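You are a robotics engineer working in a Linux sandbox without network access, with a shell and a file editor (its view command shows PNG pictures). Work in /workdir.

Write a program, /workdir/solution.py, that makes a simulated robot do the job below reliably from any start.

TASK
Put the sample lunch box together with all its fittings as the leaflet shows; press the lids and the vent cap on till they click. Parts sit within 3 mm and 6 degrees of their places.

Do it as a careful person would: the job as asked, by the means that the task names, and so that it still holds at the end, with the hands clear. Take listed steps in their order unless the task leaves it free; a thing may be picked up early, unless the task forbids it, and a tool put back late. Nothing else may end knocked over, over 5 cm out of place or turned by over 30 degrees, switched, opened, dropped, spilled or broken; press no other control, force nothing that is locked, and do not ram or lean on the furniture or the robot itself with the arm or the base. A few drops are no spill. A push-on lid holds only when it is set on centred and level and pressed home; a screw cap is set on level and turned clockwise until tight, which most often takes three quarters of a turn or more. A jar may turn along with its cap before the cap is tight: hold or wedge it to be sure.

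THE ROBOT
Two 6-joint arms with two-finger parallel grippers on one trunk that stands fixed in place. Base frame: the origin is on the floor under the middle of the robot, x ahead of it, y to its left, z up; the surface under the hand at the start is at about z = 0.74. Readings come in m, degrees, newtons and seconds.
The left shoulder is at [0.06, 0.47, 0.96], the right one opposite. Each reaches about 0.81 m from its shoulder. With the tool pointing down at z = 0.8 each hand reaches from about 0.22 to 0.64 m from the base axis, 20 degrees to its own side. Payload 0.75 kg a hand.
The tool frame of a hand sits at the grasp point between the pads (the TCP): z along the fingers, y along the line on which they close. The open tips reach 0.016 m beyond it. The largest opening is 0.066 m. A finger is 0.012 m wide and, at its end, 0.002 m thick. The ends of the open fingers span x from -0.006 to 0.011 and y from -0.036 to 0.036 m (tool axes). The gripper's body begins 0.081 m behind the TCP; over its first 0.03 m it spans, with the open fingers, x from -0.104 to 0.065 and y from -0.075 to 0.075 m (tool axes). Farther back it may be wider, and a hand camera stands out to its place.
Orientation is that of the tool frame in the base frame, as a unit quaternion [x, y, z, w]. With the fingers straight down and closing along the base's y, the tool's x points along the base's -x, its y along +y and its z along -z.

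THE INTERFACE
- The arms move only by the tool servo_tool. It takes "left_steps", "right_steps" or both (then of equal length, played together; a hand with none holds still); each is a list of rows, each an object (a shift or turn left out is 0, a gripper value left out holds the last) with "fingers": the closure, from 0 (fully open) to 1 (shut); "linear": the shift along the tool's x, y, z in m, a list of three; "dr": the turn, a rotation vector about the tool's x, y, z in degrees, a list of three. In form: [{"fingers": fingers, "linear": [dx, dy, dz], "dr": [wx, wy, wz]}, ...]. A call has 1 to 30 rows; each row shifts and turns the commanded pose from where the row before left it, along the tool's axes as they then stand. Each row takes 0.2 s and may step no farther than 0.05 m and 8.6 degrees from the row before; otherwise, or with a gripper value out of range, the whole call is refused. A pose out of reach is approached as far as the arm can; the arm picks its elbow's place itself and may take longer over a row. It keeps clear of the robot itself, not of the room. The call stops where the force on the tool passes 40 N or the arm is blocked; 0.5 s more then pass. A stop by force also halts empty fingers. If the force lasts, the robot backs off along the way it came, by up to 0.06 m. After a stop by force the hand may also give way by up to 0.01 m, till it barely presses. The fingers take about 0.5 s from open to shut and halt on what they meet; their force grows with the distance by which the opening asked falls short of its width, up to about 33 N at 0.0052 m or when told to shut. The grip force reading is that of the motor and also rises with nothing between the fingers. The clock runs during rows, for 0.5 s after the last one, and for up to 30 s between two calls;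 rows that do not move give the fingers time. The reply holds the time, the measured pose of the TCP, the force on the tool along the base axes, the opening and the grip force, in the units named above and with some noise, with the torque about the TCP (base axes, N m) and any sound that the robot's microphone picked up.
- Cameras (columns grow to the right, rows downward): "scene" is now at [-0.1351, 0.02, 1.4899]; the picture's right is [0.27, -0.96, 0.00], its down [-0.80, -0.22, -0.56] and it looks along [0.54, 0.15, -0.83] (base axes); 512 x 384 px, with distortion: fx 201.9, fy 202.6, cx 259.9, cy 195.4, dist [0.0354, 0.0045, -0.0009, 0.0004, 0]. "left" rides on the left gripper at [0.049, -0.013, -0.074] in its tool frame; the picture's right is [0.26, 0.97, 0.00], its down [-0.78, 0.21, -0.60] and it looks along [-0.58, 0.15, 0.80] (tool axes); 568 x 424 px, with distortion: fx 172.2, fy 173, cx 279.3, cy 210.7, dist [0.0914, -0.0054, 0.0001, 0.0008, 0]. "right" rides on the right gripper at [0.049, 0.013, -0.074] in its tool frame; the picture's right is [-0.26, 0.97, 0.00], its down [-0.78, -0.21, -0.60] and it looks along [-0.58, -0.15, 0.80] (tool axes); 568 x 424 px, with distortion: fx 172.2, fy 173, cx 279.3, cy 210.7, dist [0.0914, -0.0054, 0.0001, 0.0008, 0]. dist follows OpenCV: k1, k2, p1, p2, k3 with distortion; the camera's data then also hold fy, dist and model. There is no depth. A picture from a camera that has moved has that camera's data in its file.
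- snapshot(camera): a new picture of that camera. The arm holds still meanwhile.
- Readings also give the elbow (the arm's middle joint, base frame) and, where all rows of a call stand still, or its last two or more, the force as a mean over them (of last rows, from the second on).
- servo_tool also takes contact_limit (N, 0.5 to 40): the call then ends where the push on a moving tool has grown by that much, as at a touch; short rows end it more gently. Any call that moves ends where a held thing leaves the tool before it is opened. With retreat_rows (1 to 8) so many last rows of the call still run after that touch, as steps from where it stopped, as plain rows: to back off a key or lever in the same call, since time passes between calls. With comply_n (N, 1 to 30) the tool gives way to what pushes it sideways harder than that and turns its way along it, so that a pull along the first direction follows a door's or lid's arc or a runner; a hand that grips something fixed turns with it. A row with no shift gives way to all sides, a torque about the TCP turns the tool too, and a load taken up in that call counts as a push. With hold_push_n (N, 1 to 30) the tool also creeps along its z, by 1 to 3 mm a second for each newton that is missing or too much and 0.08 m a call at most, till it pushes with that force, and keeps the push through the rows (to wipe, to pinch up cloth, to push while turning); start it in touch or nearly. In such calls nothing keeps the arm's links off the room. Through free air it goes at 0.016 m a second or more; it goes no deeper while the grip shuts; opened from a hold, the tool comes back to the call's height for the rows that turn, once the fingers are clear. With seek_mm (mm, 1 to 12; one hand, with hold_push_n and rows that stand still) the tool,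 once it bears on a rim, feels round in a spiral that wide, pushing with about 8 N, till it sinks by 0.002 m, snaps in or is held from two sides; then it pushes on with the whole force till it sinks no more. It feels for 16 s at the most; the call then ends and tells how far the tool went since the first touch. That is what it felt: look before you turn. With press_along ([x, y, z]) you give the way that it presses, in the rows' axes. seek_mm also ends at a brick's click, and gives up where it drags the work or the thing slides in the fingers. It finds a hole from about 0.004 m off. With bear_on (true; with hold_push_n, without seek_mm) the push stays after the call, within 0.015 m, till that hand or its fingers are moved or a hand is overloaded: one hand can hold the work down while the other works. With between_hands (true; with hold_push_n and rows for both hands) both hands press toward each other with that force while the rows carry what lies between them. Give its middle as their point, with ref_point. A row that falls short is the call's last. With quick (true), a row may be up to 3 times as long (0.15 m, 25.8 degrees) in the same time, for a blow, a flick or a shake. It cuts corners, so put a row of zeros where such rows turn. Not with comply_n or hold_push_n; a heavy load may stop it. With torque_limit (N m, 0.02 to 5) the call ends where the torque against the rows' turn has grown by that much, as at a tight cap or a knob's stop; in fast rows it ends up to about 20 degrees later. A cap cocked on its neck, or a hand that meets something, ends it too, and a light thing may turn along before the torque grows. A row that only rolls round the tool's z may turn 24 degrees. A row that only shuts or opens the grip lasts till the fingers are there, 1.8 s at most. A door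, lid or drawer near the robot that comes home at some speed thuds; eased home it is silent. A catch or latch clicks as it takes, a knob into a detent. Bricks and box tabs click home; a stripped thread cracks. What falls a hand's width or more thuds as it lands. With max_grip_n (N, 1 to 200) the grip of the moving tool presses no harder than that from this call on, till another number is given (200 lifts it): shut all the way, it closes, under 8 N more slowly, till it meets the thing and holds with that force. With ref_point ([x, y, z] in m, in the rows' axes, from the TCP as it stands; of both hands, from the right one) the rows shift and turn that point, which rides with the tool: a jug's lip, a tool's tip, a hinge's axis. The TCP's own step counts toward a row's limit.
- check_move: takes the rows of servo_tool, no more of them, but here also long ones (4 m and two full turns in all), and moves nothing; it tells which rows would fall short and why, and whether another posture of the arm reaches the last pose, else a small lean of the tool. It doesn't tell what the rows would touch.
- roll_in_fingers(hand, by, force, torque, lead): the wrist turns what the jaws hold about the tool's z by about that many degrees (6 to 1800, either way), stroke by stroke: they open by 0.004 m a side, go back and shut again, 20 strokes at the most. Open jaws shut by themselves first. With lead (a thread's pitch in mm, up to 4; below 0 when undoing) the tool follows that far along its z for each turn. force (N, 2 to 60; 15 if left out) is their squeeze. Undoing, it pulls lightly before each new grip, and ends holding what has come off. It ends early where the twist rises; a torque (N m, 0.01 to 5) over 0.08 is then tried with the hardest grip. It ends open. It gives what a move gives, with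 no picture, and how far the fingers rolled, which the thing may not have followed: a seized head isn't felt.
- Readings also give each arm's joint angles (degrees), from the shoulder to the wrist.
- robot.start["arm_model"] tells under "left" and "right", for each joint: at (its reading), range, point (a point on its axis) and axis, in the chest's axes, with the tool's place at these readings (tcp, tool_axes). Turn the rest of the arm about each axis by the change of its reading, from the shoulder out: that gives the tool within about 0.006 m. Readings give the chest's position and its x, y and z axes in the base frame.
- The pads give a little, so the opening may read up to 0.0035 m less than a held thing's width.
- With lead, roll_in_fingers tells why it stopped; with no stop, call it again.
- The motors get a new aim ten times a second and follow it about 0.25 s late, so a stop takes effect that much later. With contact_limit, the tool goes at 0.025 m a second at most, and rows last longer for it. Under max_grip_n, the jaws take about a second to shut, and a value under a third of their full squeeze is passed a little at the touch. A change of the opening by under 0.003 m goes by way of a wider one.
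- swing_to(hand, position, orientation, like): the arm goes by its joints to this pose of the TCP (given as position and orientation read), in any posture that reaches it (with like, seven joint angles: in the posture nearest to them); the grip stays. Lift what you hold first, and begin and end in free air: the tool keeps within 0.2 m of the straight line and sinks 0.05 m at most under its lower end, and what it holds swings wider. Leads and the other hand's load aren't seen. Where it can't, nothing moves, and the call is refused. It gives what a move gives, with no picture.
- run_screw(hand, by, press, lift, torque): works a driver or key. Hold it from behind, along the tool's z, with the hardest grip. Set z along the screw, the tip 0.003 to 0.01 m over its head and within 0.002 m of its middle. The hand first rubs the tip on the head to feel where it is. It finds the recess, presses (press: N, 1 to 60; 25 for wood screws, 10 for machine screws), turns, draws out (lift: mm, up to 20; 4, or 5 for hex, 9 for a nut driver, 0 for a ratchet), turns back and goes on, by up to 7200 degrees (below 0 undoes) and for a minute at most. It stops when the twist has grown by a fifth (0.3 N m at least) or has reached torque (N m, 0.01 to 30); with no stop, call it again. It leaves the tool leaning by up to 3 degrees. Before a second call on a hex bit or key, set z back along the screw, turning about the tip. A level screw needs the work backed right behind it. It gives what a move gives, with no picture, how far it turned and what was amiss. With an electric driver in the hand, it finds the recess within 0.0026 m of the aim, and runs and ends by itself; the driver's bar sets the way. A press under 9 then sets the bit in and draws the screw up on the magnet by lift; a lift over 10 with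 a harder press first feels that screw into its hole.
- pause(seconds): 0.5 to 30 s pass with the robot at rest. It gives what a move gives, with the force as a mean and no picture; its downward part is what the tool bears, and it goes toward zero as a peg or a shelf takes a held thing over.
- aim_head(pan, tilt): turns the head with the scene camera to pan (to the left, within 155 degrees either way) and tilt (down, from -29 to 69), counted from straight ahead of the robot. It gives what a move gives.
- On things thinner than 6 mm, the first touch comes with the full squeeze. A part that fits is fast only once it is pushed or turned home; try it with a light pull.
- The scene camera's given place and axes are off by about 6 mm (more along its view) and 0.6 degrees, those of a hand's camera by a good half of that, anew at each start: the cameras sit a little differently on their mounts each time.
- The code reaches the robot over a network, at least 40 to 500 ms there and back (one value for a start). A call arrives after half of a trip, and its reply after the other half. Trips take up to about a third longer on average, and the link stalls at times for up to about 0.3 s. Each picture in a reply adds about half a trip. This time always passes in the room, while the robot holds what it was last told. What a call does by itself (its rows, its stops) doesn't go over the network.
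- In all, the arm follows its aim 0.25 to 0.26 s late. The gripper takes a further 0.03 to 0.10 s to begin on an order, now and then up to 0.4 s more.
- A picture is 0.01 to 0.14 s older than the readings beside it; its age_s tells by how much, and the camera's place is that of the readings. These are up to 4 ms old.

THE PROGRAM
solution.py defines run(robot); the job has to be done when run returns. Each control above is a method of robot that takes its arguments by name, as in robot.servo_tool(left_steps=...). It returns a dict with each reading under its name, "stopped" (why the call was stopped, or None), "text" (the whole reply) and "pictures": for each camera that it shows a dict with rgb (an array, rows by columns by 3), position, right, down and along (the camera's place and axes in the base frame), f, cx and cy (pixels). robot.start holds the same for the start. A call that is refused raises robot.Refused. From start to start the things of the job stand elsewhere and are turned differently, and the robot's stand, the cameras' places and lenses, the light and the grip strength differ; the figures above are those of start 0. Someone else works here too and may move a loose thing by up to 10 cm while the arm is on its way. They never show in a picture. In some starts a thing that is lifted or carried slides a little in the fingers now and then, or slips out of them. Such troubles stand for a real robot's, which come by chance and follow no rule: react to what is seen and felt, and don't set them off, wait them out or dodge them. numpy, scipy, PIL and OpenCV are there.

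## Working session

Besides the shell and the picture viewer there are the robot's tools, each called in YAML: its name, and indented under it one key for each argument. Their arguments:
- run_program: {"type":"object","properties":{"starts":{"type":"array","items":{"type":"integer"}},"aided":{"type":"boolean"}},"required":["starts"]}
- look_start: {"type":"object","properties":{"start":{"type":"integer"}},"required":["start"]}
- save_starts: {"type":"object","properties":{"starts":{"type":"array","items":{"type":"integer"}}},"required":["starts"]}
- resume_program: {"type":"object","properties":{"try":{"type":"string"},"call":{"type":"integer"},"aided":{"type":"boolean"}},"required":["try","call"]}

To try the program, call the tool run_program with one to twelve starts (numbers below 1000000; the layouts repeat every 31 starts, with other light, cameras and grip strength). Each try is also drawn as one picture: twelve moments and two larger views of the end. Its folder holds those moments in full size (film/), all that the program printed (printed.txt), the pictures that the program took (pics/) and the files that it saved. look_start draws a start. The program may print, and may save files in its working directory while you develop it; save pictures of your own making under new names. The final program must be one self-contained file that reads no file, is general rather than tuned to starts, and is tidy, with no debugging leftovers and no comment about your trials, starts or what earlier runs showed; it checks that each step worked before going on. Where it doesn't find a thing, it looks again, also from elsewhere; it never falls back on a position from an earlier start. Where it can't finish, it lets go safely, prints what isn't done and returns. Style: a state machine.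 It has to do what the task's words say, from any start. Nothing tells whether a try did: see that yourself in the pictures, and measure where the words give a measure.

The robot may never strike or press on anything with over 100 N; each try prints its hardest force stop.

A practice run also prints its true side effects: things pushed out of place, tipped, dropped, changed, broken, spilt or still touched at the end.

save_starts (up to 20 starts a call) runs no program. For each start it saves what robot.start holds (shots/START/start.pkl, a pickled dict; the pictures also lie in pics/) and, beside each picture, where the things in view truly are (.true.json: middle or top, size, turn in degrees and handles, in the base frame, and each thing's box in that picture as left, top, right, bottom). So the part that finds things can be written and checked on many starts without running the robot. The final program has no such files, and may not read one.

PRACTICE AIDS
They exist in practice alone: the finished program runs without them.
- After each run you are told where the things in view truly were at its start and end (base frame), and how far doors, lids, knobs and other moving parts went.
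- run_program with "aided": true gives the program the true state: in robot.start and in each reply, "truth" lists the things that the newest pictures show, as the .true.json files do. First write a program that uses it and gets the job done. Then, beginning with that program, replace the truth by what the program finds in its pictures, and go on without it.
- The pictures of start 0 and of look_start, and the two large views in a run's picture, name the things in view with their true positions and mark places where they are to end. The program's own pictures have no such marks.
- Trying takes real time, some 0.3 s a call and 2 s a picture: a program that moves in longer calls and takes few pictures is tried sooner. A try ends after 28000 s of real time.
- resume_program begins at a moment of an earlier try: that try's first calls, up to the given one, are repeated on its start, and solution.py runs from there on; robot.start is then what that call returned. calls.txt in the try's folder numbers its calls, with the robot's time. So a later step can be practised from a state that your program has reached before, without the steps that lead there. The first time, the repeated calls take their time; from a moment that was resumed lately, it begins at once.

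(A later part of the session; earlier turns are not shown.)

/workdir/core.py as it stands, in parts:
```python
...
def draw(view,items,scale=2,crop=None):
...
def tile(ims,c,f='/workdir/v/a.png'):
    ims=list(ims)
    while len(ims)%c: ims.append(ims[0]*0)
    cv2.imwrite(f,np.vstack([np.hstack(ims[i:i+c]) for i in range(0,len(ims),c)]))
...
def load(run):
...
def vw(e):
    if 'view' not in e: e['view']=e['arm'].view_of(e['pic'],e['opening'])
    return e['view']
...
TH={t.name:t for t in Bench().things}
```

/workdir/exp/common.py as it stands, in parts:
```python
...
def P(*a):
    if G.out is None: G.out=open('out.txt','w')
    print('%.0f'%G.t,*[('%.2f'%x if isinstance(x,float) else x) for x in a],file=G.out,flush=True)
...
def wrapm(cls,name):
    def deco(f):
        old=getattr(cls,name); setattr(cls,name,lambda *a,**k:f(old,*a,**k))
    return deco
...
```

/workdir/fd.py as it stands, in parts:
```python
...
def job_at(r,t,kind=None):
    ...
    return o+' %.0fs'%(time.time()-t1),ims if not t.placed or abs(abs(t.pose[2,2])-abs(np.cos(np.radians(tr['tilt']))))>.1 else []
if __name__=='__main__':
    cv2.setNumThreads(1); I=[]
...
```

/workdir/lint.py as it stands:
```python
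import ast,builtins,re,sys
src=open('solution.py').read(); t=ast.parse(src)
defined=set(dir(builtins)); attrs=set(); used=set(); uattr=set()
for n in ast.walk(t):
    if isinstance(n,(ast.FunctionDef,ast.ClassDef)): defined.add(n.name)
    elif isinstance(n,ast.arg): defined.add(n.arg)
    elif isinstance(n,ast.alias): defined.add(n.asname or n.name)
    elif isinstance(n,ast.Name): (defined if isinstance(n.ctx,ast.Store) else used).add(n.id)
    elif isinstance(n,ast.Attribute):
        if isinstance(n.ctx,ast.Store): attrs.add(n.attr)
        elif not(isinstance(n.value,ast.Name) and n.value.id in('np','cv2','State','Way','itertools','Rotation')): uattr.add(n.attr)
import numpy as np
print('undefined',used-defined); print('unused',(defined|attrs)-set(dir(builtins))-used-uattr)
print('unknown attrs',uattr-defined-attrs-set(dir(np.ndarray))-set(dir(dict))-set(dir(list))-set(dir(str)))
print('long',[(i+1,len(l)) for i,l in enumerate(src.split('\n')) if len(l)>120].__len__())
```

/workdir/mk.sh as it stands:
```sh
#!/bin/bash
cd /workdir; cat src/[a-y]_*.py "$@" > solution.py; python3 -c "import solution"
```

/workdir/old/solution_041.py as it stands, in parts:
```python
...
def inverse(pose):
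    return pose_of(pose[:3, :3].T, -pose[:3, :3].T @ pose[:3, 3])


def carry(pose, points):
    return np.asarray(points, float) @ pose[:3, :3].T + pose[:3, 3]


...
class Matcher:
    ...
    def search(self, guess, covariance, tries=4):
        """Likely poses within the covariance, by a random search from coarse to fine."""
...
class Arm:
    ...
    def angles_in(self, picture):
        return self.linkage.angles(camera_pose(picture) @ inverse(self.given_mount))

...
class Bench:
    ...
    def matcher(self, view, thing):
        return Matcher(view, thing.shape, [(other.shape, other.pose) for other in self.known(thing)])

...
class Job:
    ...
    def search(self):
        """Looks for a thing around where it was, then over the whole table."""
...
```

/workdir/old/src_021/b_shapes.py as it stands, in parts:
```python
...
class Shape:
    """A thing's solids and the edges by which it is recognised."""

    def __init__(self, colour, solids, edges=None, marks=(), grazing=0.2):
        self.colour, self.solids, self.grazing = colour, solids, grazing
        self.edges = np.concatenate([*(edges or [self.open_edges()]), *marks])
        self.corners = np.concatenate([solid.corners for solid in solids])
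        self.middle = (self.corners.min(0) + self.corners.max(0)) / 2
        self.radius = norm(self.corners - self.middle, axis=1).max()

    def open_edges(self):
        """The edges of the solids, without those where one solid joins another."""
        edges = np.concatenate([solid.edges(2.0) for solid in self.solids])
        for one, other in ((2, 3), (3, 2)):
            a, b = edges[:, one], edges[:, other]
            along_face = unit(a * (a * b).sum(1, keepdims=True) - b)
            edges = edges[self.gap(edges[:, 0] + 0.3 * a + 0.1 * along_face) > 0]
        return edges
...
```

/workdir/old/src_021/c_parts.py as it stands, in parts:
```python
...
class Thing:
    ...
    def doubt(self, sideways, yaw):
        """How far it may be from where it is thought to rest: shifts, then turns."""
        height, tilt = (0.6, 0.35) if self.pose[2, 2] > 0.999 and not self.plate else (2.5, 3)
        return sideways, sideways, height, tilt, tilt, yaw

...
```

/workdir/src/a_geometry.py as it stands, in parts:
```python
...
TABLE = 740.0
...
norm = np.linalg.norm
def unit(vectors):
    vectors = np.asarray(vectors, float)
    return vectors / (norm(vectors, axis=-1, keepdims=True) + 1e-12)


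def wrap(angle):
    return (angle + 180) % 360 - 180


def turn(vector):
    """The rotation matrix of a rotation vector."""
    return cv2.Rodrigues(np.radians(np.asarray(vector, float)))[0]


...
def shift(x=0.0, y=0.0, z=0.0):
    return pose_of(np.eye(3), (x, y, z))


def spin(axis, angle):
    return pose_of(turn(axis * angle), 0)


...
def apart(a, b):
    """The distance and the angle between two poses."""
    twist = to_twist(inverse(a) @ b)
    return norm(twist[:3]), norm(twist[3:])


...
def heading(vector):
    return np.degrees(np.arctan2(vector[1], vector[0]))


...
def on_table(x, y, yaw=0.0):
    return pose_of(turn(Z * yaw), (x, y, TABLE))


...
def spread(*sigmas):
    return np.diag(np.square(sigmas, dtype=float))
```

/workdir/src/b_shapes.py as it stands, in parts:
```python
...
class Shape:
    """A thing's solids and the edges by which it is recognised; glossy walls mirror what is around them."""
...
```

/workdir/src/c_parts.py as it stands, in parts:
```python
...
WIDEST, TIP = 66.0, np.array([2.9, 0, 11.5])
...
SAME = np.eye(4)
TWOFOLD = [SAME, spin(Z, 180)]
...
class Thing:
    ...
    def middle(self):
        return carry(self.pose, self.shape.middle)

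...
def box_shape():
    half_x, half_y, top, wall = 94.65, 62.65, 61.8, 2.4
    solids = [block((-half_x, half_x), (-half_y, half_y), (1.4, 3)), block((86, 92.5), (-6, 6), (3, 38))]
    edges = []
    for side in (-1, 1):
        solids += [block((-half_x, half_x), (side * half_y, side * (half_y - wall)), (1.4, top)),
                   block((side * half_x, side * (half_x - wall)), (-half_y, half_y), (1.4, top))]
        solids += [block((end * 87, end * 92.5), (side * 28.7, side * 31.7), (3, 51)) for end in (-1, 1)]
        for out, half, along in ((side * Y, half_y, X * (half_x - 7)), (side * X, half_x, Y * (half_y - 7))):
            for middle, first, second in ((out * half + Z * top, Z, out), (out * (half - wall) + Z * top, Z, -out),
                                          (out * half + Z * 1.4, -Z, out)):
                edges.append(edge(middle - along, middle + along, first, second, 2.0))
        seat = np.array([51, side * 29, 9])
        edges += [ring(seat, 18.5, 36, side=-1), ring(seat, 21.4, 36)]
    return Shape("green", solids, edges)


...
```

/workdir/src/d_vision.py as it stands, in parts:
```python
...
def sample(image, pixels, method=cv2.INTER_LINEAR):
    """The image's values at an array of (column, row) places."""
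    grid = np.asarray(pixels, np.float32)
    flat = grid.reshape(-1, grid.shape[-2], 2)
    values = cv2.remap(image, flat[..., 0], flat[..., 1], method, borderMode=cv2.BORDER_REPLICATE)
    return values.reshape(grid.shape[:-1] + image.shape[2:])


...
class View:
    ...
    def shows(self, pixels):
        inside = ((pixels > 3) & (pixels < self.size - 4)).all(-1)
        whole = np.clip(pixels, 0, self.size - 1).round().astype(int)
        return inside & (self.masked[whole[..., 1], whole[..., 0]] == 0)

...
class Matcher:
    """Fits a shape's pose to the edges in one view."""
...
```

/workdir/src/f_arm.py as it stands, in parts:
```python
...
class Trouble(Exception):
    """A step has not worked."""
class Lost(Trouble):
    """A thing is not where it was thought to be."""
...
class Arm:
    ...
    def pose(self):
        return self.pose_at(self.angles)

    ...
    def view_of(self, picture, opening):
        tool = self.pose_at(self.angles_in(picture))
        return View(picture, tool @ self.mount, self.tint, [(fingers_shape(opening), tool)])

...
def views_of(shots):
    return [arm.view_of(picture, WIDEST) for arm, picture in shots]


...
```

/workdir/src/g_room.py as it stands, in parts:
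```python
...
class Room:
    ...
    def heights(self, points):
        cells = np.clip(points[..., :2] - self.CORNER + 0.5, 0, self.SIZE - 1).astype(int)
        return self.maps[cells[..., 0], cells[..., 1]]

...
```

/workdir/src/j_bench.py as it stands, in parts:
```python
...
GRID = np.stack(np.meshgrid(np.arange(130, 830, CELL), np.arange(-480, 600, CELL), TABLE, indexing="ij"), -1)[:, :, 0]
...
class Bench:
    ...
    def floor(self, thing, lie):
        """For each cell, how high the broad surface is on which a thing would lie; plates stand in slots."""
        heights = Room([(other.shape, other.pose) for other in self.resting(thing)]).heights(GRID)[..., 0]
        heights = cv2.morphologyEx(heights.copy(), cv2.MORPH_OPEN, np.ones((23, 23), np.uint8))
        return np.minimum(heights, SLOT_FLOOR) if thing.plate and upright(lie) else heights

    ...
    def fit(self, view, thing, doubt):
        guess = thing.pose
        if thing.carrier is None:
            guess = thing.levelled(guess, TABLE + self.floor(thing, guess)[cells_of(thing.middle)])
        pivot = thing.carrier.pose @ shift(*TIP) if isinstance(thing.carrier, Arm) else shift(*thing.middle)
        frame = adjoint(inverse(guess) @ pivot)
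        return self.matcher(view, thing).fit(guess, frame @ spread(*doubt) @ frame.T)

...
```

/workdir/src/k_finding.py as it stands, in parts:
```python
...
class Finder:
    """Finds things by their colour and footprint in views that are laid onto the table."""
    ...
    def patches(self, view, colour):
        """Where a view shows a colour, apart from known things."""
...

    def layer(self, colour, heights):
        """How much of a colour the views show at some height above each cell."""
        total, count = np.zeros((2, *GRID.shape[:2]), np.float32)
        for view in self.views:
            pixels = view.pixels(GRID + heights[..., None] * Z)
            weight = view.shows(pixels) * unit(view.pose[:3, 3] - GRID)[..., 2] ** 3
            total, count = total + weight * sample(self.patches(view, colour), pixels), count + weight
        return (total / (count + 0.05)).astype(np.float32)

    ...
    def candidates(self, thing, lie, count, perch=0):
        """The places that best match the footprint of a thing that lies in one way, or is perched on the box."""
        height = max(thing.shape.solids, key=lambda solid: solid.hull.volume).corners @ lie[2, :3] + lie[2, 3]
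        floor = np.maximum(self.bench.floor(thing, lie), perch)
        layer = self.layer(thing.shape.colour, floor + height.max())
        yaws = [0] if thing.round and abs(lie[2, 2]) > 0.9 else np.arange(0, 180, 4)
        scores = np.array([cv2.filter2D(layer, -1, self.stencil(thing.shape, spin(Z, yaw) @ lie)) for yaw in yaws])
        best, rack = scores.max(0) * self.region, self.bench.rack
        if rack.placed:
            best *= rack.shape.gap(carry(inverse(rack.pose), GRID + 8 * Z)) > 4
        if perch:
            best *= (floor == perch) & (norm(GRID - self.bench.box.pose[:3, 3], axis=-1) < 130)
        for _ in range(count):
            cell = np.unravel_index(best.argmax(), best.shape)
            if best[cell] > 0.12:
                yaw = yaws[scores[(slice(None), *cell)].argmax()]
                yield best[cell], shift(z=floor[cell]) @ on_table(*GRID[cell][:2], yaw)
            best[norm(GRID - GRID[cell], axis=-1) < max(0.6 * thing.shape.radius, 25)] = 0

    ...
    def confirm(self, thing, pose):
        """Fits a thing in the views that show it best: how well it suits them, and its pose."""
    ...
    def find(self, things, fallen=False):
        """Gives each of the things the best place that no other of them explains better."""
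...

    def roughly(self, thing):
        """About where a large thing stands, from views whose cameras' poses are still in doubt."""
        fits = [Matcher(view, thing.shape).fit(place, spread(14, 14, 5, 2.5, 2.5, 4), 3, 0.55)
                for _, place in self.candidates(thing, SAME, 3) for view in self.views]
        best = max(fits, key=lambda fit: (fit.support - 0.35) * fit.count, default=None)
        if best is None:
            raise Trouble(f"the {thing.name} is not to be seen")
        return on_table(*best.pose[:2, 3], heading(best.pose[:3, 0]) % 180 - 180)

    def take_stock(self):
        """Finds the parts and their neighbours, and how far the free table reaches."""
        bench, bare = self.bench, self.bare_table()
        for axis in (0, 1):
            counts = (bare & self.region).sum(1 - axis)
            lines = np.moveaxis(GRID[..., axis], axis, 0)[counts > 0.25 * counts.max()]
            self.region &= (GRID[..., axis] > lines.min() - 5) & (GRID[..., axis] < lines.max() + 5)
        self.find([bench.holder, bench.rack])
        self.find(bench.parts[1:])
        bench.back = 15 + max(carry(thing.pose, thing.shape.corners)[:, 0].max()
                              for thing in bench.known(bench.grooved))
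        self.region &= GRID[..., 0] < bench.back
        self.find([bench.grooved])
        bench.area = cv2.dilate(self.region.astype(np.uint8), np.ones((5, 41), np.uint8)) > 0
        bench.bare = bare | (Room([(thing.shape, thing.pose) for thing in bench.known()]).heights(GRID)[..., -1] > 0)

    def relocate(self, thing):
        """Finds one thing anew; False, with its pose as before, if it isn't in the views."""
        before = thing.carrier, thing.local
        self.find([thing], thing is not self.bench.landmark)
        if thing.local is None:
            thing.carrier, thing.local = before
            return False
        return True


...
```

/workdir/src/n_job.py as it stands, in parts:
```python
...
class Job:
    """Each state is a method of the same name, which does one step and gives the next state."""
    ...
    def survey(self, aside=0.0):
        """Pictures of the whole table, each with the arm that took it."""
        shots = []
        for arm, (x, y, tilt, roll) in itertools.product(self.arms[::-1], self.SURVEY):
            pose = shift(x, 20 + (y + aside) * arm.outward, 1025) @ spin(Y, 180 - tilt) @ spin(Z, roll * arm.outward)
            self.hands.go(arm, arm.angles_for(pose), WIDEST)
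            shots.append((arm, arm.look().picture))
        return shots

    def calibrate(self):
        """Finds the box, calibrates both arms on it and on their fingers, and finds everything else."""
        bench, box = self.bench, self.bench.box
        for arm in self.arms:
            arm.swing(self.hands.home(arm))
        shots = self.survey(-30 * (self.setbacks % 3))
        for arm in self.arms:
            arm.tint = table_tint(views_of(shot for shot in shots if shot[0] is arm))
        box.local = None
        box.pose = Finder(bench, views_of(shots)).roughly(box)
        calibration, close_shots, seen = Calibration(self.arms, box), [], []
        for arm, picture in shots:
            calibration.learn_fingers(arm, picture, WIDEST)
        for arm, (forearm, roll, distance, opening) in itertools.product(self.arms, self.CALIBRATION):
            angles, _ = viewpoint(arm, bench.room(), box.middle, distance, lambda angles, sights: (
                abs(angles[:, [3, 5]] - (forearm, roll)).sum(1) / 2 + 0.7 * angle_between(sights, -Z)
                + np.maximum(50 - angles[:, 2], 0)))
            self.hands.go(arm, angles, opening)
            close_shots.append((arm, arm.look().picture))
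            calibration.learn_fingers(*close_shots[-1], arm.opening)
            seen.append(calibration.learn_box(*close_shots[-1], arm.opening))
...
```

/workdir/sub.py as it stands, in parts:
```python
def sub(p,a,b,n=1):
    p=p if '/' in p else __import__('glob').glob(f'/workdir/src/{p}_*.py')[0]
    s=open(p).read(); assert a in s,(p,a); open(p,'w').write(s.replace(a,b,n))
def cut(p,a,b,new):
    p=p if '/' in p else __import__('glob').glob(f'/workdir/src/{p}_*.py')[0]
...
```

```bash
cd /workdir && cat runs/041_start201/pics/282_left.json | head -c 700; echo; cat > bs.py <<'E'
from fd import *
def pic(run,n):
    p=json.load(open(f'runs/{run}/pics/{n}.json')); p['rgb']=cv2.imread(f'runs/{run}/pics/{n}.png')[...,::-1]; return p
if __name__=='__main__':
    j,t=job_at('042_start201',514); b=j.bench; print(j.part.name,t,b.box.pose[:3,3],heading(b.box.pose[:3,0]))
    V=[j.arms[0].view_of(pic('041_start201',n),WIDEST) for n in('282_left','286_left')]
    before=b.box.pose
    for v in V:
        f=b.fit(v,b.box,(6,6,.7,.4,.4,4)); print('fit',f.support,f.count,f.pose[:3,3],heading(f.pose[:3,0]))
    F=Finder(b,V,np.r_[b.box.middle[:2],TABLE],170); S=F.find([b.box],False)
    for s in S: print(round(s.merit,2),s.pose[:3,3],heading(s.pose[:3,0]))
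    print(b.box.placed)
E
python3 bs.py
```

```text
{"position": [0.3807, 0.0967, 0.9467], "right": [0.0459, 0.8992, -0.4353], "down": [0.8521, 0.1922, 0.4869], "along": [0.5214, -0.3932, -0.7573], "f": 172.2, "cx": 279.3, "cy": 210.7, "fy": 173.0, "dist": [0.0914, -0.0054, 0.0001, 0.0008, 0], "model": "radial", "age_s": 0.044}
cutlery rest 498.9 [411.  -13.5 740.5] -89.17318511630849
fit 0.837413719221349 314 [413.   -7.  740.4] -88.69691851326195
fit 0.8603487987930617 243 [411.1  -6.  740.2] -88.78142189998577
0.59 [420.   24.7 740.2] 0.2769458386335693
0.58 [421.   24.6 740.3] -179.86617927403398
0.5 [474.4 -15.6 739.8] 81.69617762743931
0.49 [480.9 -15.7 740. ] -97.61363505567651
0.39 [ 430.4 -119.1  740.1] 13.780830983552315
0.38 [ 430.3 -118.9  740.1] -166.131695741087
0.45 [484.5  66.3 740.1] 91.67152612618182
0.46 [484.6  64.8 740.1] -88.22617841545343
False
```

```bash
cd /workdir && cat > bs2.py <<'E'
from bs import *
D=pickle.load(open('runs/042_start201/log.pkl','rb')); print([(round(s[1]),s[2]) for s in D['snaps'] if 380<s[1]<402])
j,t=job_at('042_start201',397,'lower'); b=j.bench; a=j.arm; print(j.part.name,a.side,a.opening,b.box.pose[:3,3])
a=j.arms[1]; ims=[]; j.part.carrier=j.part.local=None
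for n in('273_right','276_right'):
    v=a.view_of(pic('041_start201',n),36)
    for d in((6,6,.7,.4,.4,4),(20,20,.7,.4,.4,8)):
        f=b.fit(v,b.box,d); print(n,d[0],round(f.support,2),f.count,f.pose[:3,3],heading(f.pose[:3,0]).round(1))
    ims.append(draw(v,[(b.box.shape,b.box.pose)],1.5))
tile(ims,2)
E
python3 bs2.py
```

```text
[(380, 'pick'), (390, 'bring'), (396, 'lower'), (401, 'press')]
orange pot lid right 39.699999999999996 [410.6  -6.6 739.6]
273_right 6 0.58 332 [412.6  -6.7 739.7] -88.9
273_right 20 0.58 332 [412.6  -6.7 739.7] -88.9
276_right 6 0.39 238 [412.4  -6.4 739.7] -88.9
276_right 20 0.39 238 [412.5  -6.4 739.7] -88.9
```

View /workdir/v/a.png

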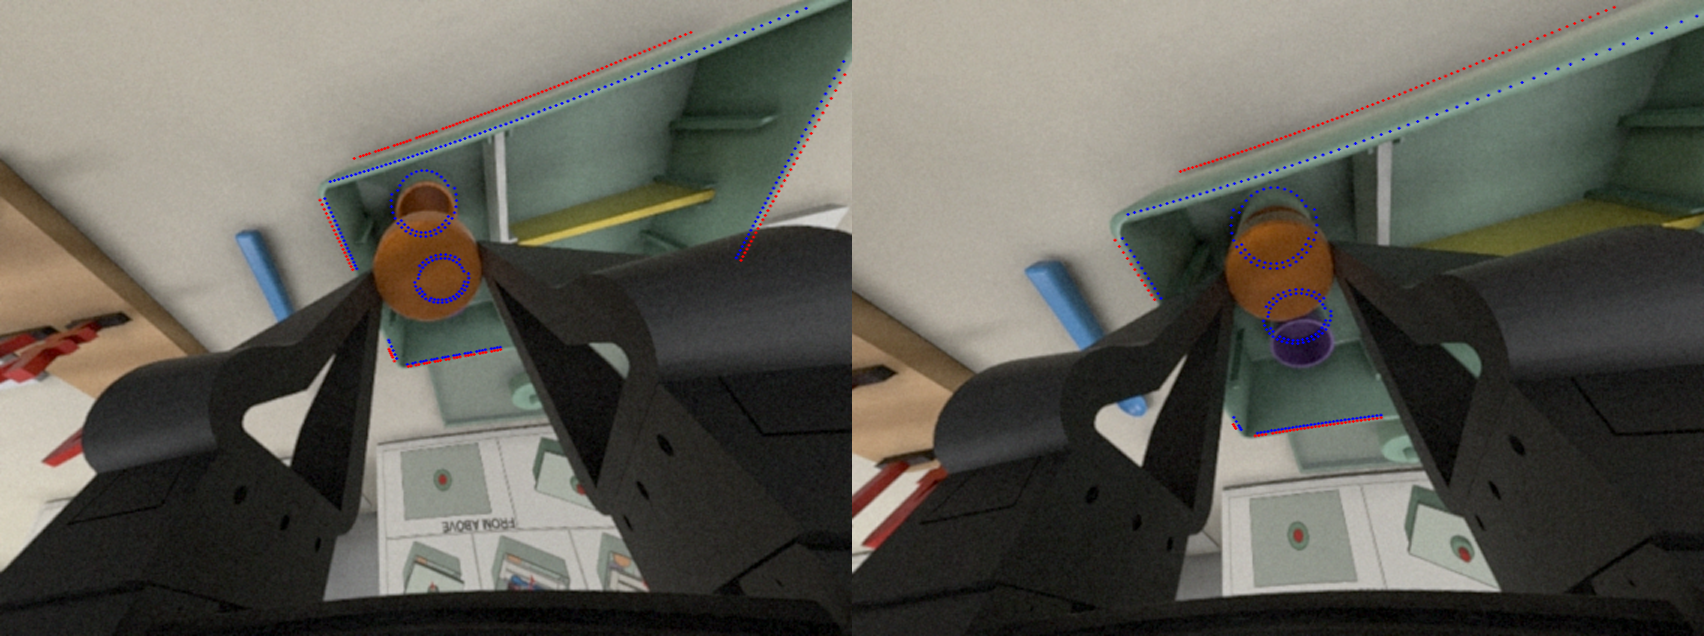

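```bash
cd /workdir && cat > bs2.py <<'E'
from bs import *
j,t=job_at('042_start201',397,'lower'); b=j.bench; a=j.arms[1]; ims=[]; j.part.carrier=j.part.local=None
for n in('273_right','276_right'):
    p=pic('041_start201',n); v=a.view_of(p,39.7); print('angles',a.angles_in(p),'eye in box',carry(inverse(b.box.pose),v.pose[:3,3]))
    for d in((6,6,.7,.4,.4,4),(6,6,4,2,2,4)):
        f=b.fit(v,b.box,d); print(n,d[2],round(f.support,2),f.count,f.pose[:3,3],f.pose[2,:2]*57.3,heading(f.pose[:3,0]).round(1))
        ims.append(draw(v,[(b.box.shape,f.pose,b.matcher(v,b.box).others)],2.5)[:760,420:])
tile([cv2.resize(i,None,fx=.8,fy=.8,interpolation=cv2.INTER_AREA) for i in ims[2:]],2)
L=load('042_start201')
for i in(53,54): print(a.angles_in(L[i]['pic']))
E
python3 bs2.py; sed -n 179,243p old/solution_041.py; python3 - <<'E'
import glob,re,numpy as np
S=[]
for f in glob.glob('/workdir/runs/0[3-4]*/out.txt')+glob.glob('/workdir/runs/029*/out.txt'):
    for l in open(f):
        m=re.search(r'fit#(\d+) box +([\d.]+) (\d+)',l)
        if m: S.append((float(m[2]),f.split('/')[-2],m[1],m[3]))
S.sort(); print(len(S),np.percentile([s[0] for s in S],[.1,1,5,50])); print(S[:14])
E
```

```text
angles [51.1 40.9 67.7  0.9 70.4 48.6] eye in box [ 43.4 -71.9 191.7]
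273_right 0.7 0.59 334 [412.6  -6.7 739.7] [ 0.  -0.1] -88.9
273_right 4 0.69 331 [414.5  -6.5 739.4] [-1.4  1.5] -88.8
angles [51.1 45.2 70.   1.1 63.4 48.7] eye in box [ 42.3 -71.1 140.5]
276_right 0.7 0.4 245 [412.4  -6.4 739.7] [ 0.  -0.2] -88.9
276_right 4 0.53 243 [415.1  -9.1 737.1] [0.3 1.6] -88.9
[49.9 43.2 63.1  3.9 75.5 47.2]
[50.  47.3 65.7  4.3 69.4 46.4]
class Shape:
    """A thing's solids and the edges by which it is recognised; glossy walls mirror what is around them."""

    def __init__(self, colour, solids, edges=None, marks=(), grazing=0.2, glossy=False):
        self.colour, self.solids, self.grazing, self.glossy = colour, solids, grazing, glossy
        self.edges = np.concatenate([*(edges or [self.open_edges()]), *marks])
        self.corners = np.concatenate([solid.corners for solid in solids])
        self.middle = (self.corners.min(0) + self.corners.max(0)) / 2
        self.radius = norm(self.corners - self.middle, axis=1).max()

    def open_edges(self):
        """The edges of the solids, without those where one solid joins another."""
        edges = np.concatenate([solid.edges(2.0) for solid in self.solids])
        for one, other in ((2, 3), (3, 2)):
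            a, b = edges[:, one], edges[:, other]
            along_face = unit(a * (a * b).sum(1, keepdims=True) - b)
            edges = edges[self.gap(edges[:, 0] + 0.3 * a + 0.1 * along_face) > 0]
        return edges

    def gap(self, points):
        return np.min([solid.gap(points) for solid in self.solids], axis=0)

    def depth(self, eye, points, pose=np.eye(4)):
        """Where the rays from the eye meet this shape, with 1 at the points and infinity for a miss."""
        eye, points = carry(inverse(pose), eye), carry(inverse(pose), points)
        return np.min([solid.depth(eye, points) for solid in self.solids], axis=0)

    def outline(self, eye, up):
        """The edges that show from the eye, each with the kind of contrast to expect."""
        points, tangents, first, second = self.edges.transpose(1, 0, 2)
        sight = unit(eye - points)
        facing_first, facing_second = (first * sight).sum(1), (second * sight).sum(1)
        border = (facing_first > 0) != (facing_second > 0)
        crease = (np.minimum(facing_first, facing_second) > self.grazing) & (abs((first - second) @ up) > 0.6)
        swap = np.where(border, facing_second > 0, second @ up > first @ up)[:, None]
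        face, other = np.where(swap, second, first), np.where(swap, first, second)
        along_face = unit(face * (face * other).sum(1, keepdims=True) - other)
        inward = np.where(border[:, None], -unit(face + other), along_face)
        keep = np.flatnonzero(border | crease)
        depth = self.depth(eye, points[keep])
        lit, outer = (face @ up > 0.7)[keep], border[keep] & np.isinf(depth)
        if self.colour == "black":
            kinds, usable = np.full(len(keep), DARK_EDGE), outer
        elif self.glossy:
            kinds = np.where(outer, COLOUR_EDGE, RIM_EDGE)
            usable = lit | (np.maximum(facing_first, facing_second)[keep] > 0.55)
        else:
            kinds = np.where(outer, PALE_EDGE if self.colour == "white" else COLOUR_EDGE, BRIGHT_EDGE)
            usable = lit | outer
        usable = usable & (depth >= 1)
        keep = keep[usable]
        return Outline(points[keep], tangents[keep], inward[keep], kinds[usable])


# ---------------------------------------------------------------- the hand

WIDEST, TIP = 66.0, np.array([2.9, 0, 11.5])
# Sections of a finger in the tool frame: z, both ends in x, and both faces counted from the pad.
FINGER = [(16, -1.7, 7.6, 0.0, 2.35), (-21.2, -15.1, 15.4, 3.8, 18.1), (-36, -20.4, 22, 5.25, 24.5),
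          (-57.5, -28.2, 22, 7.4, 27), (-81, -28, 18, 7.4, 27)]
# The spans in x, y and z of the gripper's rail, its camera, the housing opposite and the wrist.
BODY = [((-24, 23), (-80, 80), (-100, -73)), ((23, 68), (-27, 27), (-95, -70)),
        ((-112, -30), (-25, 25), (-138, -93)), ((-45, 45), (-45, 45), (-170, -130))]


1353 [0.    0.48  0.546 0.8  ]
[(0.0, '036_start149', '185', '0'), (0.0, '036_start149', '190', '0'), (0.0, '036_start149', '211', '0'), (0.38, '036_start154', '246', '99'), (0.44, '036_start149', '48', '255'), (0.45, '036_start154', '102', '344'), (0.46, '029_start111', '85', '363'), (0.47, '029_start120', '54', '275'), (0.47, '036_start148', '53', '316'), (0.47, '036_start153', '36', '364'), (0.47, '036_start153', '64', '343'), (0.48, '029_start113', '58', '286'), (0.48, '029_start121', '54', '234'), (0.48, '036_start148', '28', '328')]
```

View /workdir/v/a.png

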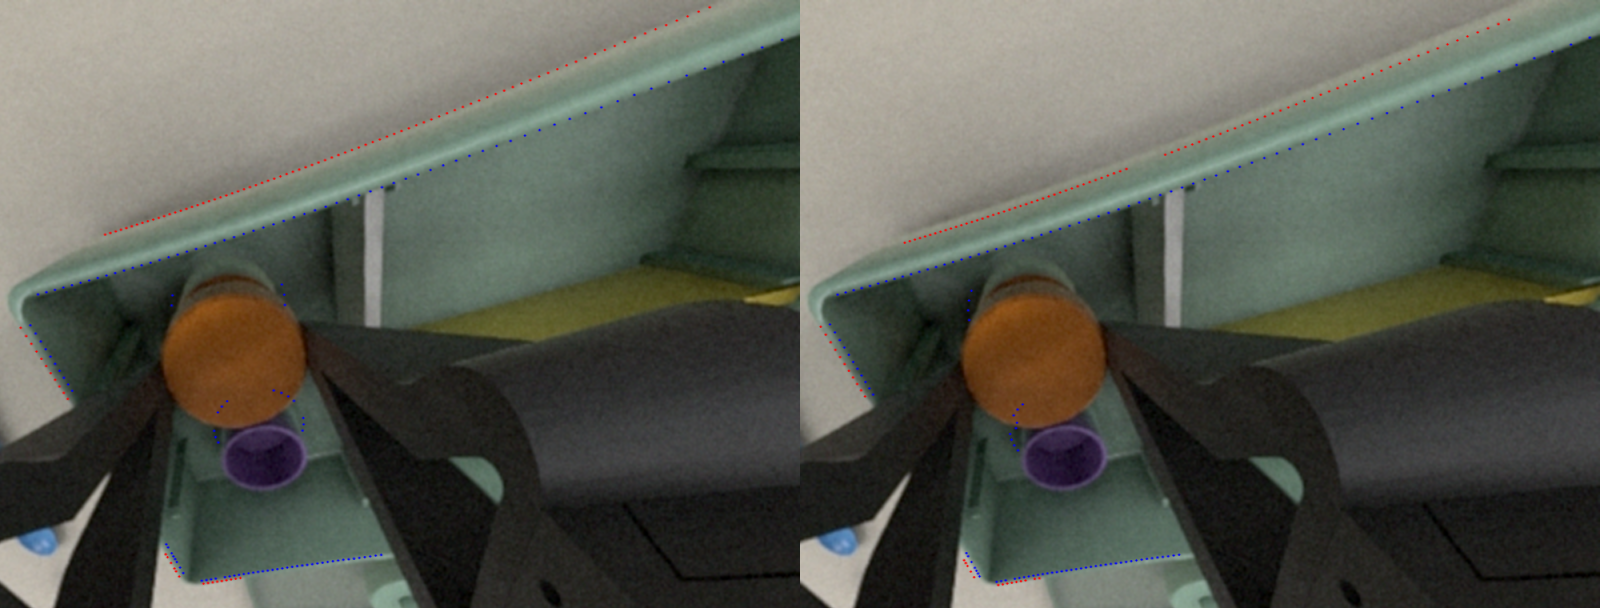

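```bash
cd /workdir && grep -h "TEXT" runs/0[2-4]*/out.txt | grep -iv "DROP \|short by\|joints allow" | sed 's/^[0-9]* *TEXT //; s/[0-9.]\+/N/g' | cut -c1-150 | sort | uniq -c | sort -rn | head -24; echo; for f in runs/02[6-9]*/out.txt runs/0[34]*/out.txt; do if ! grep -q "TEXT DROP" $f && grep -q thud $f; then echo "== $f"; grep -B3 -A2 thud $f | cut -c1-150; fi; done | head -80
```

```text
    380 heard: snap
     23 heard: thud
     14 stopped in row N (left hand): the held thing left the tool; the commanded pose is now the measured one
      8 the left forearm leant on something, up to N N
      8 heard: thud, thud
      6 the right forearm leant on something, up to N N
      2 stopped in row N (right hand): the held thing left the tool; the commanded pose is now the measured one
      2 stopped in row N (right hand): the force on the tool passed its limit at N N (the readings are from after the stop); the commanded pose is now the mea
      2 stopped in row N (left hand): the force on the tool passed its limit at N N (the readings are from after the stop) (hand on the other arm); the comman
      1 the left wrist leant on something, up to N N
      1 stopped in row N (left hand): the force on the tool passed its limit at N N (the readings are from after the stop); the commanded pose is now the meas
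      1 heard: pop
```

```bash
cd /workdir && cat sub.py | head -20; grep -n "glossy\|grazing" src/*.py; cat src/h_calibration.py | sed -n 1,60p; for r in 029 030 031 032 033 034 035 036 039 040; do n=$(ls -d runs/${r}_*/log.pkl 2>/dev/null | wc -l); d=$(grep -l "TEXT DROP" runs/${r}_*/out.txt 2>/dev/null| wc -l); a=$(grep -l "RESULT" runs/${r}_*/out.txt 2>/dev/null| wc -l); echo $r logs $n drop $d aided $a; done; nproc
```

```text
def sub(p,a,b,n=1):
    p=p if '/' in p else __import__('glob').glob(f'/workdir/src/{p}_*.py')[0]
    s=open(p).read(); assert a in s,(p,a); open(p,'w').write(s.replace(a,b,n))
def cut(p,a,b,new):
    p=p if '/' in p else __import__('glob').glob(f'/workdir/src/{p}_*.py')[0]
    s=open(p).read(); i=s.index(a); j=s.index(b,i+1) if b else len(s); open(p,'w').write(s[:i]+new+s[j:])
src/b_shapes.py:68:    """A thing's solids and the edges by which it is recognised; glossy walls mirror what is around them."""
src/b_shapes.py:70:    def __init__(self, colour, solids, edges=None, marks=(), grazing=0.2, glossy=False):
src/b_shapes.py:71:        self.colour, self.solids, self.grazing, self.glossy = colour, solids, grazing, glossy
src/b_shapes.py:100:        crease = (np.minimum(facing_first, facing_second) > self.grazing) & (abs((first - second) @ up) > 0.6)
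src/b_shapes.py:110:        elif self.glossy:
src/c_parts.py:198:                  + [block((side * 2.6, side * 4.8), (2, 7), (12, 34)) for side in (-1, 1)], grazing=0)
src/c_parts.py:211:    shape = Shape("yellow", [block((-48.6, 48.6), (-2, 2), (0, 34.8))], grazing=0)
src/c_parts.py:219:                  grazing=0, glossy=True)


# ---------------------------------------------------------------- calibration

class Calibration:
    """A Kalman filter for the arms' joint offsets and camera mounts, and for the box's place."""

    def __init__(self, arms, box):
        self.arms, self.box, self.first_pose = arms, box, box.pose
        joints, mount, flange = (1.2, 0.7, 0.7, 3.0, 1.0, 2.8), (2.6, 2.6, 4.2, 0.35, 0.35, 0.35), (0.7, 0.7, 0.7)
        self.covariance = spread(*2 * (joints + mount + flange), 20, 20, 5)
        self.state = np.zeros(len(self.covariance))
        self.apply(self.state)

    def apply(self, state):
        for arm, own in zip(self.arms, state[:-3].reshape(2, -1)):
            arm.offsets, arm.mount, arm.flange = own[:6], arm.given_mount @ from_twist(own[6:12]), shift(*own[12:])
        self.box.pose = self.first_pose @ shift(*state[-3:-1]) @ spin(Z, state[-1])

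    def absorb(self, arm, matcher, place, wobble, least):
        """Learns from where a picture shows a shape that the state puts at place(tool)."""
        def seen(state):
            self.apply(state)
            tool = arm.pose_at(arm.angles_in(matcher.view.picture))
            return inverse(tool @ arm.mount) @ place(tool)

        varied = [seen(self.state + 0.01 * step) for step in np.eye(len(self.state))]
        expected = seen(self.state)
        slopes = np.stack([to_twist(inverse(expected) @ pose) / 0.01 for pose in varied], 1)
        doubt = slopes @ self.covariance @ slopes.T + wobble
        guess = matcher.view.pose @ expected
        fit = matcher.fit(guess, doubt, 16)
        if fit.support < 0.57 or fit.count < least:
            return False
        gain = self.covariance @ slopes.T @ np.linalg.inv(doubt)
        self.state = self.state + gain @ to_twist(inverse(guess) @ fit.pose)
        self.covariance = self.covariance - gain @ (doubt - fit.covariance) @ gain.T
        self.apply(self.state)
        return True

    def learn_fingers(self, arm, picture, opening):
        matcher = Matcher(View(picture, arm.view_of(picture, opening).pose, arm.tint), fingers_shape(opening))
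        return self.absorb(arm, matcher, lambda tool: tool, spread(0.1, 0.1, 0.15, 0.1, 0.1, 0.1), 60)

    def learn_box(self, arm, picture, opening):
        matcher = Matcher(arm.view_of(picture, opening), self.box.shape)
        return self.absorb(arm, matcher, lambda tool: self.box.pose, spread(0.3, 0.3, 0.3, 0.15, 0.15, 0.1), 220)
029 logs 12 drop 0 aided 11
030 logs 1 drop 0 aided 0
031 logs 1 drop 0 aided 1
032 logs 1 drop 0 aided 1
033 logs 0 drop 0 aided 0
034 logs 12 drop 0 aided 12
035 logs 1 drop 0 aided 1
036 logs 8 drop 8 aided 8
039 logs 0 drop 0 aided 0
040 logs 4 drop 0 aided 4
2
```

```bash
cd /workdir && grep -c "leant on\|passed its limit" runs/0[2-4]*/out.txt | grep -v ":0" | tr '\n' ' '; echo; python3 - <<'E'
from sub import *
sub('b','''    """A thing's solids and the edges by which it is recognised; glossy walls mirror what is around them."""

    def __init__(self, colour, solids, edges=None, marks=(), grazing=0.2, glossy=False):
        self.colour, self.solids, self.grazing, self.glossy = colour, solids, grazing, glossy
''','''    """A thing's solids and the edges by which it is recognised.

    A wall that faces the eye by less than `sheen` mirrors what is around it, so that its border doesn't show.
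    """

    def __init__(self, colour, solids, edges=None, marks=(), grazing=0.2, sheen=0.0):
        self.colour, self.solids, self.grazing, self.sheen = colour, solids, grazing, sheen
        self.glossy = sheen > 0.5
''')
sub('b','''        if self.colour == "black":
''','''        plain = np.maximum(facing_first, facing_second)[keep] > self.sheen
        if self.colour == "black":
''')
sub('b','''            usable = lit | (np.maximum(facing_first, facing_second)[keep] > 0.55)
''','''            usable = lit | plain
''')
sub('b','usable = lit | outer\n','usable = lit | (outer & plain)\n')
sub('c','glossy=True','sheen=0.55')
sub('c','return Shape("green", solids, edges)','return Shape("green", solids, edges, sheen=0.15)')
E
grep -n "sheen" src/c_parts.py; cat > sh.py <<'E'
from fd import *
def one(r):
    L=load(r); out=[]
    for i,e in enumerate(L):
        for f in e['fits']:
            if f['name']!='box' or f['count']<12: continue
            v=vw(e); s=TH['box'].shape; eye=carry(inverse(f['pose']),v.pose[:3,3])
            g=[(abs(eye[k])-h)/eye[2] for k,h in enumerate((94.65,62.65))]
            if not any(0<x<.35 for x in g): continue
            row=[min(x for x in g if x>0)]
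            for s.sheen in (0,.1,.15,.22,.3):
                q=Matcher(v,s,[(TH[n].shape,p) for n,p in f['poses'].items() if n!='box']).fit(f['guess'],f['cov'])
                row+=[q.support,q.count,norm(carry(q.pose-f['pose'],s.corners)[:,:2],axis=1).max(),np.sqrt(np.diag(q.covariance)[:2].max())]
            out.append(row)
    return out
if __name__=='__main__':
    cv2.setNumThreads(1)
    with mp.Pool(2) as p: A=np.array(sum(p.map(one,[d.split('/')[1] for d in sorted(glob.glob('runs/029*/log.pkl')+glob.glob('runs/034*/log.pkl'))]),[]))
    np.set_printoptions(precision=2); print(len(A))
    for lo,hi in((0,.03),(.03,.07),(.07,.12),(.12,.18),(.18,.25),(.25,.35)):
        B=A[(A[:,0]>lo)&(A[:,0]<=hi)]
        if len(B): print(lo,hi,len(B),'sup med',np.median(B[:,1::4],0),'min',B[:,1::4].min(0),'cnt',B[:,2::4].min(0),'\n     move90',np.percentile(B[:,3::4],90,0),'max',B[:,3::4].max(0),'sd',B[:,4::4].max(0))
E
time python3 sh.py
```

```text
runs/021_start1/out.txt:2 runs/026_start69/out.txt:1 runs/028_start91/out.txt:3 runs/036_start150/out.txt:6 runs/036_start153/out.txt:3 runs/036_start154/out.txt:5 
183:    return Shape("green", solids, edges, sheen=0.15)
219:                  grazing=0, sheen=0.55)
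211
0 0.03 12 sup med [0.77 0.77 0.77 0.77 0.77] min [0.66 0.66 0.66 0.66 0.66] cnt [134. 134. 134. 134. 134.] 
     move90 [0.   0.73 0.73 0.73 0.73] max [0.   0.81 0.81 0.81 0.81] sd [0.81 0.81 0.81 0.81 0.81]
0.03 0.07 16 sup med [0.74 0.81 0.81 0.81 0.81] min [0.61 0.75 0.75 0.75 0.75] cnt [160. 160. 160. 160. 160.] 
     move90 [0.   0.97 0.97 0.97 0.97] max [0.   1.78 1.78 1.78 1.78] sd [6. 6. 6. 6. 6.]
0.07 0.12 20 sup med [0.67 0.72 0.77 0.77 0.77] min [0.48 0.48 0.65 0.65 0.65] cnt [169. 169. 162. 162. 162.] 
     move90 [0.   0.06 0.06 0.06 0.06] max [0.   0.64 0.64 0.64 0.64] sd [0.38 0.38 0.38 0.38 0.38]
0.12 0.18 49 sup med [0.66 0.66 0.71 0.77 0.77] min [0.49 0.49 0.51 0.62 0.62] cnt [205. 205. 165. 165. 165.] 
     move90 [0.   0.   0.02 0.02 0.02] max [0.   0.01 0.04 0.04 0.04] sd [0.44 0.44 0.44 0.44 0.44]
0.18 0.25 81 sup med [0.63 0.63 0.63 0.74 0.77] min [0.47 0.47 0.47 0.54 0.61] cnt [228. 228. 228. 180. 180.] 
     move90 [0.   0.   0.   0.03 0.04] max [0.   0.   0.01 0.06 0.11] sd [0.48 0.48 0.48 0.47 0.48]
0.25 0.35 33 sup med [0.59 0.59 0.59 0.6  0.73] min [0.46 0.46 0.46 0.46 0.52] cnt [239. 239. 239. 239. 202.] 
     move90 [0.   0.   0.   0.01 0.07] max [0.   0.   0.   0.02 0.08] sd [0.57 0.57 0.57 0.57 0.58]
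real	2m50.314s
user	4m52.070s
sys	0m15.525s
```

```bash
cd /workdir && python3 - <<'E'
from sub import *
sub('c','sheen=0.15','sheen=0.3')
sub('k','''    def layer(self, colour, heights):
        """How much of a colour the views show at some height above each cell."""
        total, count = np.zeros((2, *GRID.shape[:2]), np.float32)
        for view in self.views:
            pixels = view.pixels(GRID + heights[..., None] * Z)
            weight = view.shows(pixels) * unit(view.pose[:3, 3] - GRID)[..., 2] ** 3
            total, count = total + weight * sample(self.patches(view, colour), pixels), count + weight
''','''    def layer(self, colour, floor, heights):
        """How much of a colour the views show at all of some heights above each cell's floor."""
        total, count = np.zeros((2, *GRID.shape[:2]), np.float32)
        for view in self.views:
            pixels = np.array([view.pixels(GRID + (floor[..., None] + height) * Z) for height in heights])
            weight = view.shows(pixels).all(0) * unit(view.pose[:3, 3] - GRID)[..., 2] ** 3
            seen = np.min([sample(self.patches(view, colour), level) for level in pixels], axis=0)
            total, count = total + weight * seen, count + weight
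''')
sub('k','''        layer = self.layer(thing.shape.colour, floor + height.max())
''','''        rim = [thing.shape.corners[:, 2].max()] if thing is self.bench.box else []
        layer = self.layer(thing.shape.colour, floor, [height.max(), *rim])
''')
cut('k','    def roughly(self, thing):','    def take_stock','''    def roughly(self, box):
        """About where the box stands, if anywhere, from views whose cameras' poses may still be in doubt."""
        fits = [Matcher(view, box.shape).fit(place, spread(14, 14, 5, 2.5, 2.5, 4), 3, 0.55)
                for _, place in self.candidates(box, SAME, 3) for view in self.views]
        best = max(fits, key=lambda fit: (fit.support - 0.35) * fit.count, default=None)
        return None if best is None else on_table(*best.pose[:2, 3], heading(best.pose[:3, 0]) % 180 - 180)

    def trace(self, box):
        """Finds the box where it was or elsewhere, though not turned end for end."""
        guesses, box.local = [box.pose], None
        rough = self.roughly(box)
        if rough is not None:
            guesses.append(max(rough @ TWOFOLD, key=lambda pose: pose[:3, 0] @ guesses[0][:3, 0]))
        merit, pose = max((self.confirm(box, guess) for guess in guesses), key=lambda confirmed: confirmed[0])
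        if merit > 0.75:
            box.pose = pose

''')
sub('k','''        self.find([thing], thing is not self.bench.landmark)
''','''        if thing is self.bench.box:
            self.trace(thing)
        else:
            self.find([thing], thing is not self.bench.landmark)
''')
sub('n','''        """Pictures of the whole table, each with the arm that took it."""
        shots = []
        for arm, (x, y, tilt, roll) in itertools.product(self.arms[::-1], self.SURVEY):
''','''        """Pictures of the table from the hands that are empty, each with the arm that took it."""
        shots, empty = [], [arm for arm in self.arms[::-1] if arm.load is None]
        for arm, (x, y, tilt, roll) in itertools.product(empty, self.SURVEY):
''')
sub('n','''        box.pose = Finder(bench, views_of(shots)).roughly(box)
''','''        box.pose = Finder(bench, views_of(shots)).roughly(box)
        if not box.placed:
            raise Trouble("the box is not to be seen")
''')
sub('f','''        self.sounds += re.findall(r"\\b(snap|click|pop)\\b", reply["text"])
''','''        self.sounds += re.findall(r"\\b(snap|click|pop)\\b", reply["text"])
        for mishap in re.findall(r".*\\b(?:thud|leant)\\b.*", reply["text"]):
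            print(f"The robot reports: {mishap}.")
''')
E
grep -n "^TWOFOLD\|self.layer(" src/*.py; ./mk.sh; python3 lint.py | grep -v unknown; cat > bs3.py <<'E'
from bs import *
def one(r):
    L=load(r); D=pickle.load(open(f'runs/{r}/log.pkl','rb')); j=Job(types.SimpleNamespace(start=D['start'])); A={a.side:a for a in j.arms}
    for a in j.arms: a.tint=D['cal'][a.side][2]
    if 'sample lunch box' not in L[7]['truth']: return r,None
    p=Finder(j.bench,[A[e['h']].view_of(e['pic'],WIDEST) for e in L[:8]]).roughly(j.bench.box); t=tT(L[7],'sample lunch box')
    return r[-3:],round(norm((p-t)[:2,3])),round(float(wrap(2*(heading(p[:3,0])-heading(t[:3,0])))/2))
if __name__=='__main__':
    cv2.setNumThreads(1); rng=np.random.default_rng(1)
    for names in(('282_left','286_left'),('306_left','309_left','312_left','315_left')):
        for off in(SAME,shift(70,-60)@spin(Z,25)):
            j,t=job_at('042_start201',397,'lower'); b=j.bench; true=b.box.pose; b.box.pose=true@off
            V=[j.arms[0].view_of(pic('041_start201',n),WIDEST) for n in names]; t0=time.time()
            print(len(V),Finder(b,V,np.r_[b.box.middle[:2],TABLE],170 if len(V)==2 else np.inf).relocate(b.box),np.array(apart(true,b.box.pose)),round(time.time()-t0))
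    with mp.Pool(2) as p: print(p.map(one,[d.split('/')[1] for d in sorted(glob.glob('runs/029*/log.pkl')+glob.glob('runs/03[46]*/log.pkl'))]))
E
time python3 bs3.py
```

```text
src/c_parts.py:68:TWOFOLD = [SAME, spin(Z, 180)]
src/k_finding.py:78:        layer = self.layer(thing.shape.colour, floor, [height.max(), *rim])
undefined {'trouble'}
unused {'calibrate', 'inspect', 'recover', 'check', 'review', 'press', '_', 'release', 'finish', 'approach', 'choose'}
long 0
2 True [1.  0.4] 5
2 True [1.  0.4] 5
4 True [5.8 0.4] 7
4 True [5.8 0.4] 5
[('102', 14, 0), ('107', 6, 1), ('111', 29, 3), ('112', 10, -3), ('113', 9, 0), ('115', 13, 0), ('117', 9, 2), ('119', 14, -1), ('120', 6, 3), ('121', 19, 1), ('122', 16, 1), ('t97', 4, 0), ('128', 15, 1), ('136', 6, 1), ('137', 18, -2), ('138', 7, 1), ('139', 8, 0), ('140', 25, 3), ('141', 12, 0), ('142', 34, 3), ('143', 10, -3), ('144', 10, 0), ('145', 13, 2), ('146', 19, 1), ('147', 13, -1), ('148', 6, 2), ('149', 18, 0), ('150', 7, -1), ('151', 5, 2), ('152', 18, 1), ('153', 1, 1), ('154', 6, 0)]
real	4m6.372s
user	7m16.476s
sys	0m9.436s
```

```bash
cd /workdir && cat > exp/lose.py <<'E'

LOST={}; LRNG=np.random.default_rng(3)
@wrapm(Job,'lower')
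def _(old,j):
    if j.part.name in LOST: return old(j)
    G.mode=LOST[j.part.name]=(len(LOST)+int(1e4*j.robot.start['left_position'][0]))%3; P('  TEXT LOSE',j.part.name,G.mode)
    raise Lost(j.bench.landmark)
@wrapm(Job,'search')
def _(old,j):
    t=j.bench.landmark
    if j.missing is not t or getattr(G,'mode',None) is None: return old(j)
    true=t.pose
    if G.mode: t.pose=true@spin(Z,LRNG.uniform(-25,25))@shift(*turn(Z*LRNG.uniform(0,360))@X*LRNG.uniform(30,100))
    try: return old(j)
    finally: P('  TEXT REFOUND',t.name,G.mode,np.array(apart(true,t.pose))); G.mode=None
@wrapm(Job,'finders')
def _(old,j,t):
    return itertools.islice(old(j,t),int(getattr(G,'mode',None)==2),None)
E
./mk.sh exp/common.py exp/lose.py exp/log.py; grep -n "^RISE\|RISE =" src/*.py
```

```text
src/i_planning.py:5:RISE = 70.0
```

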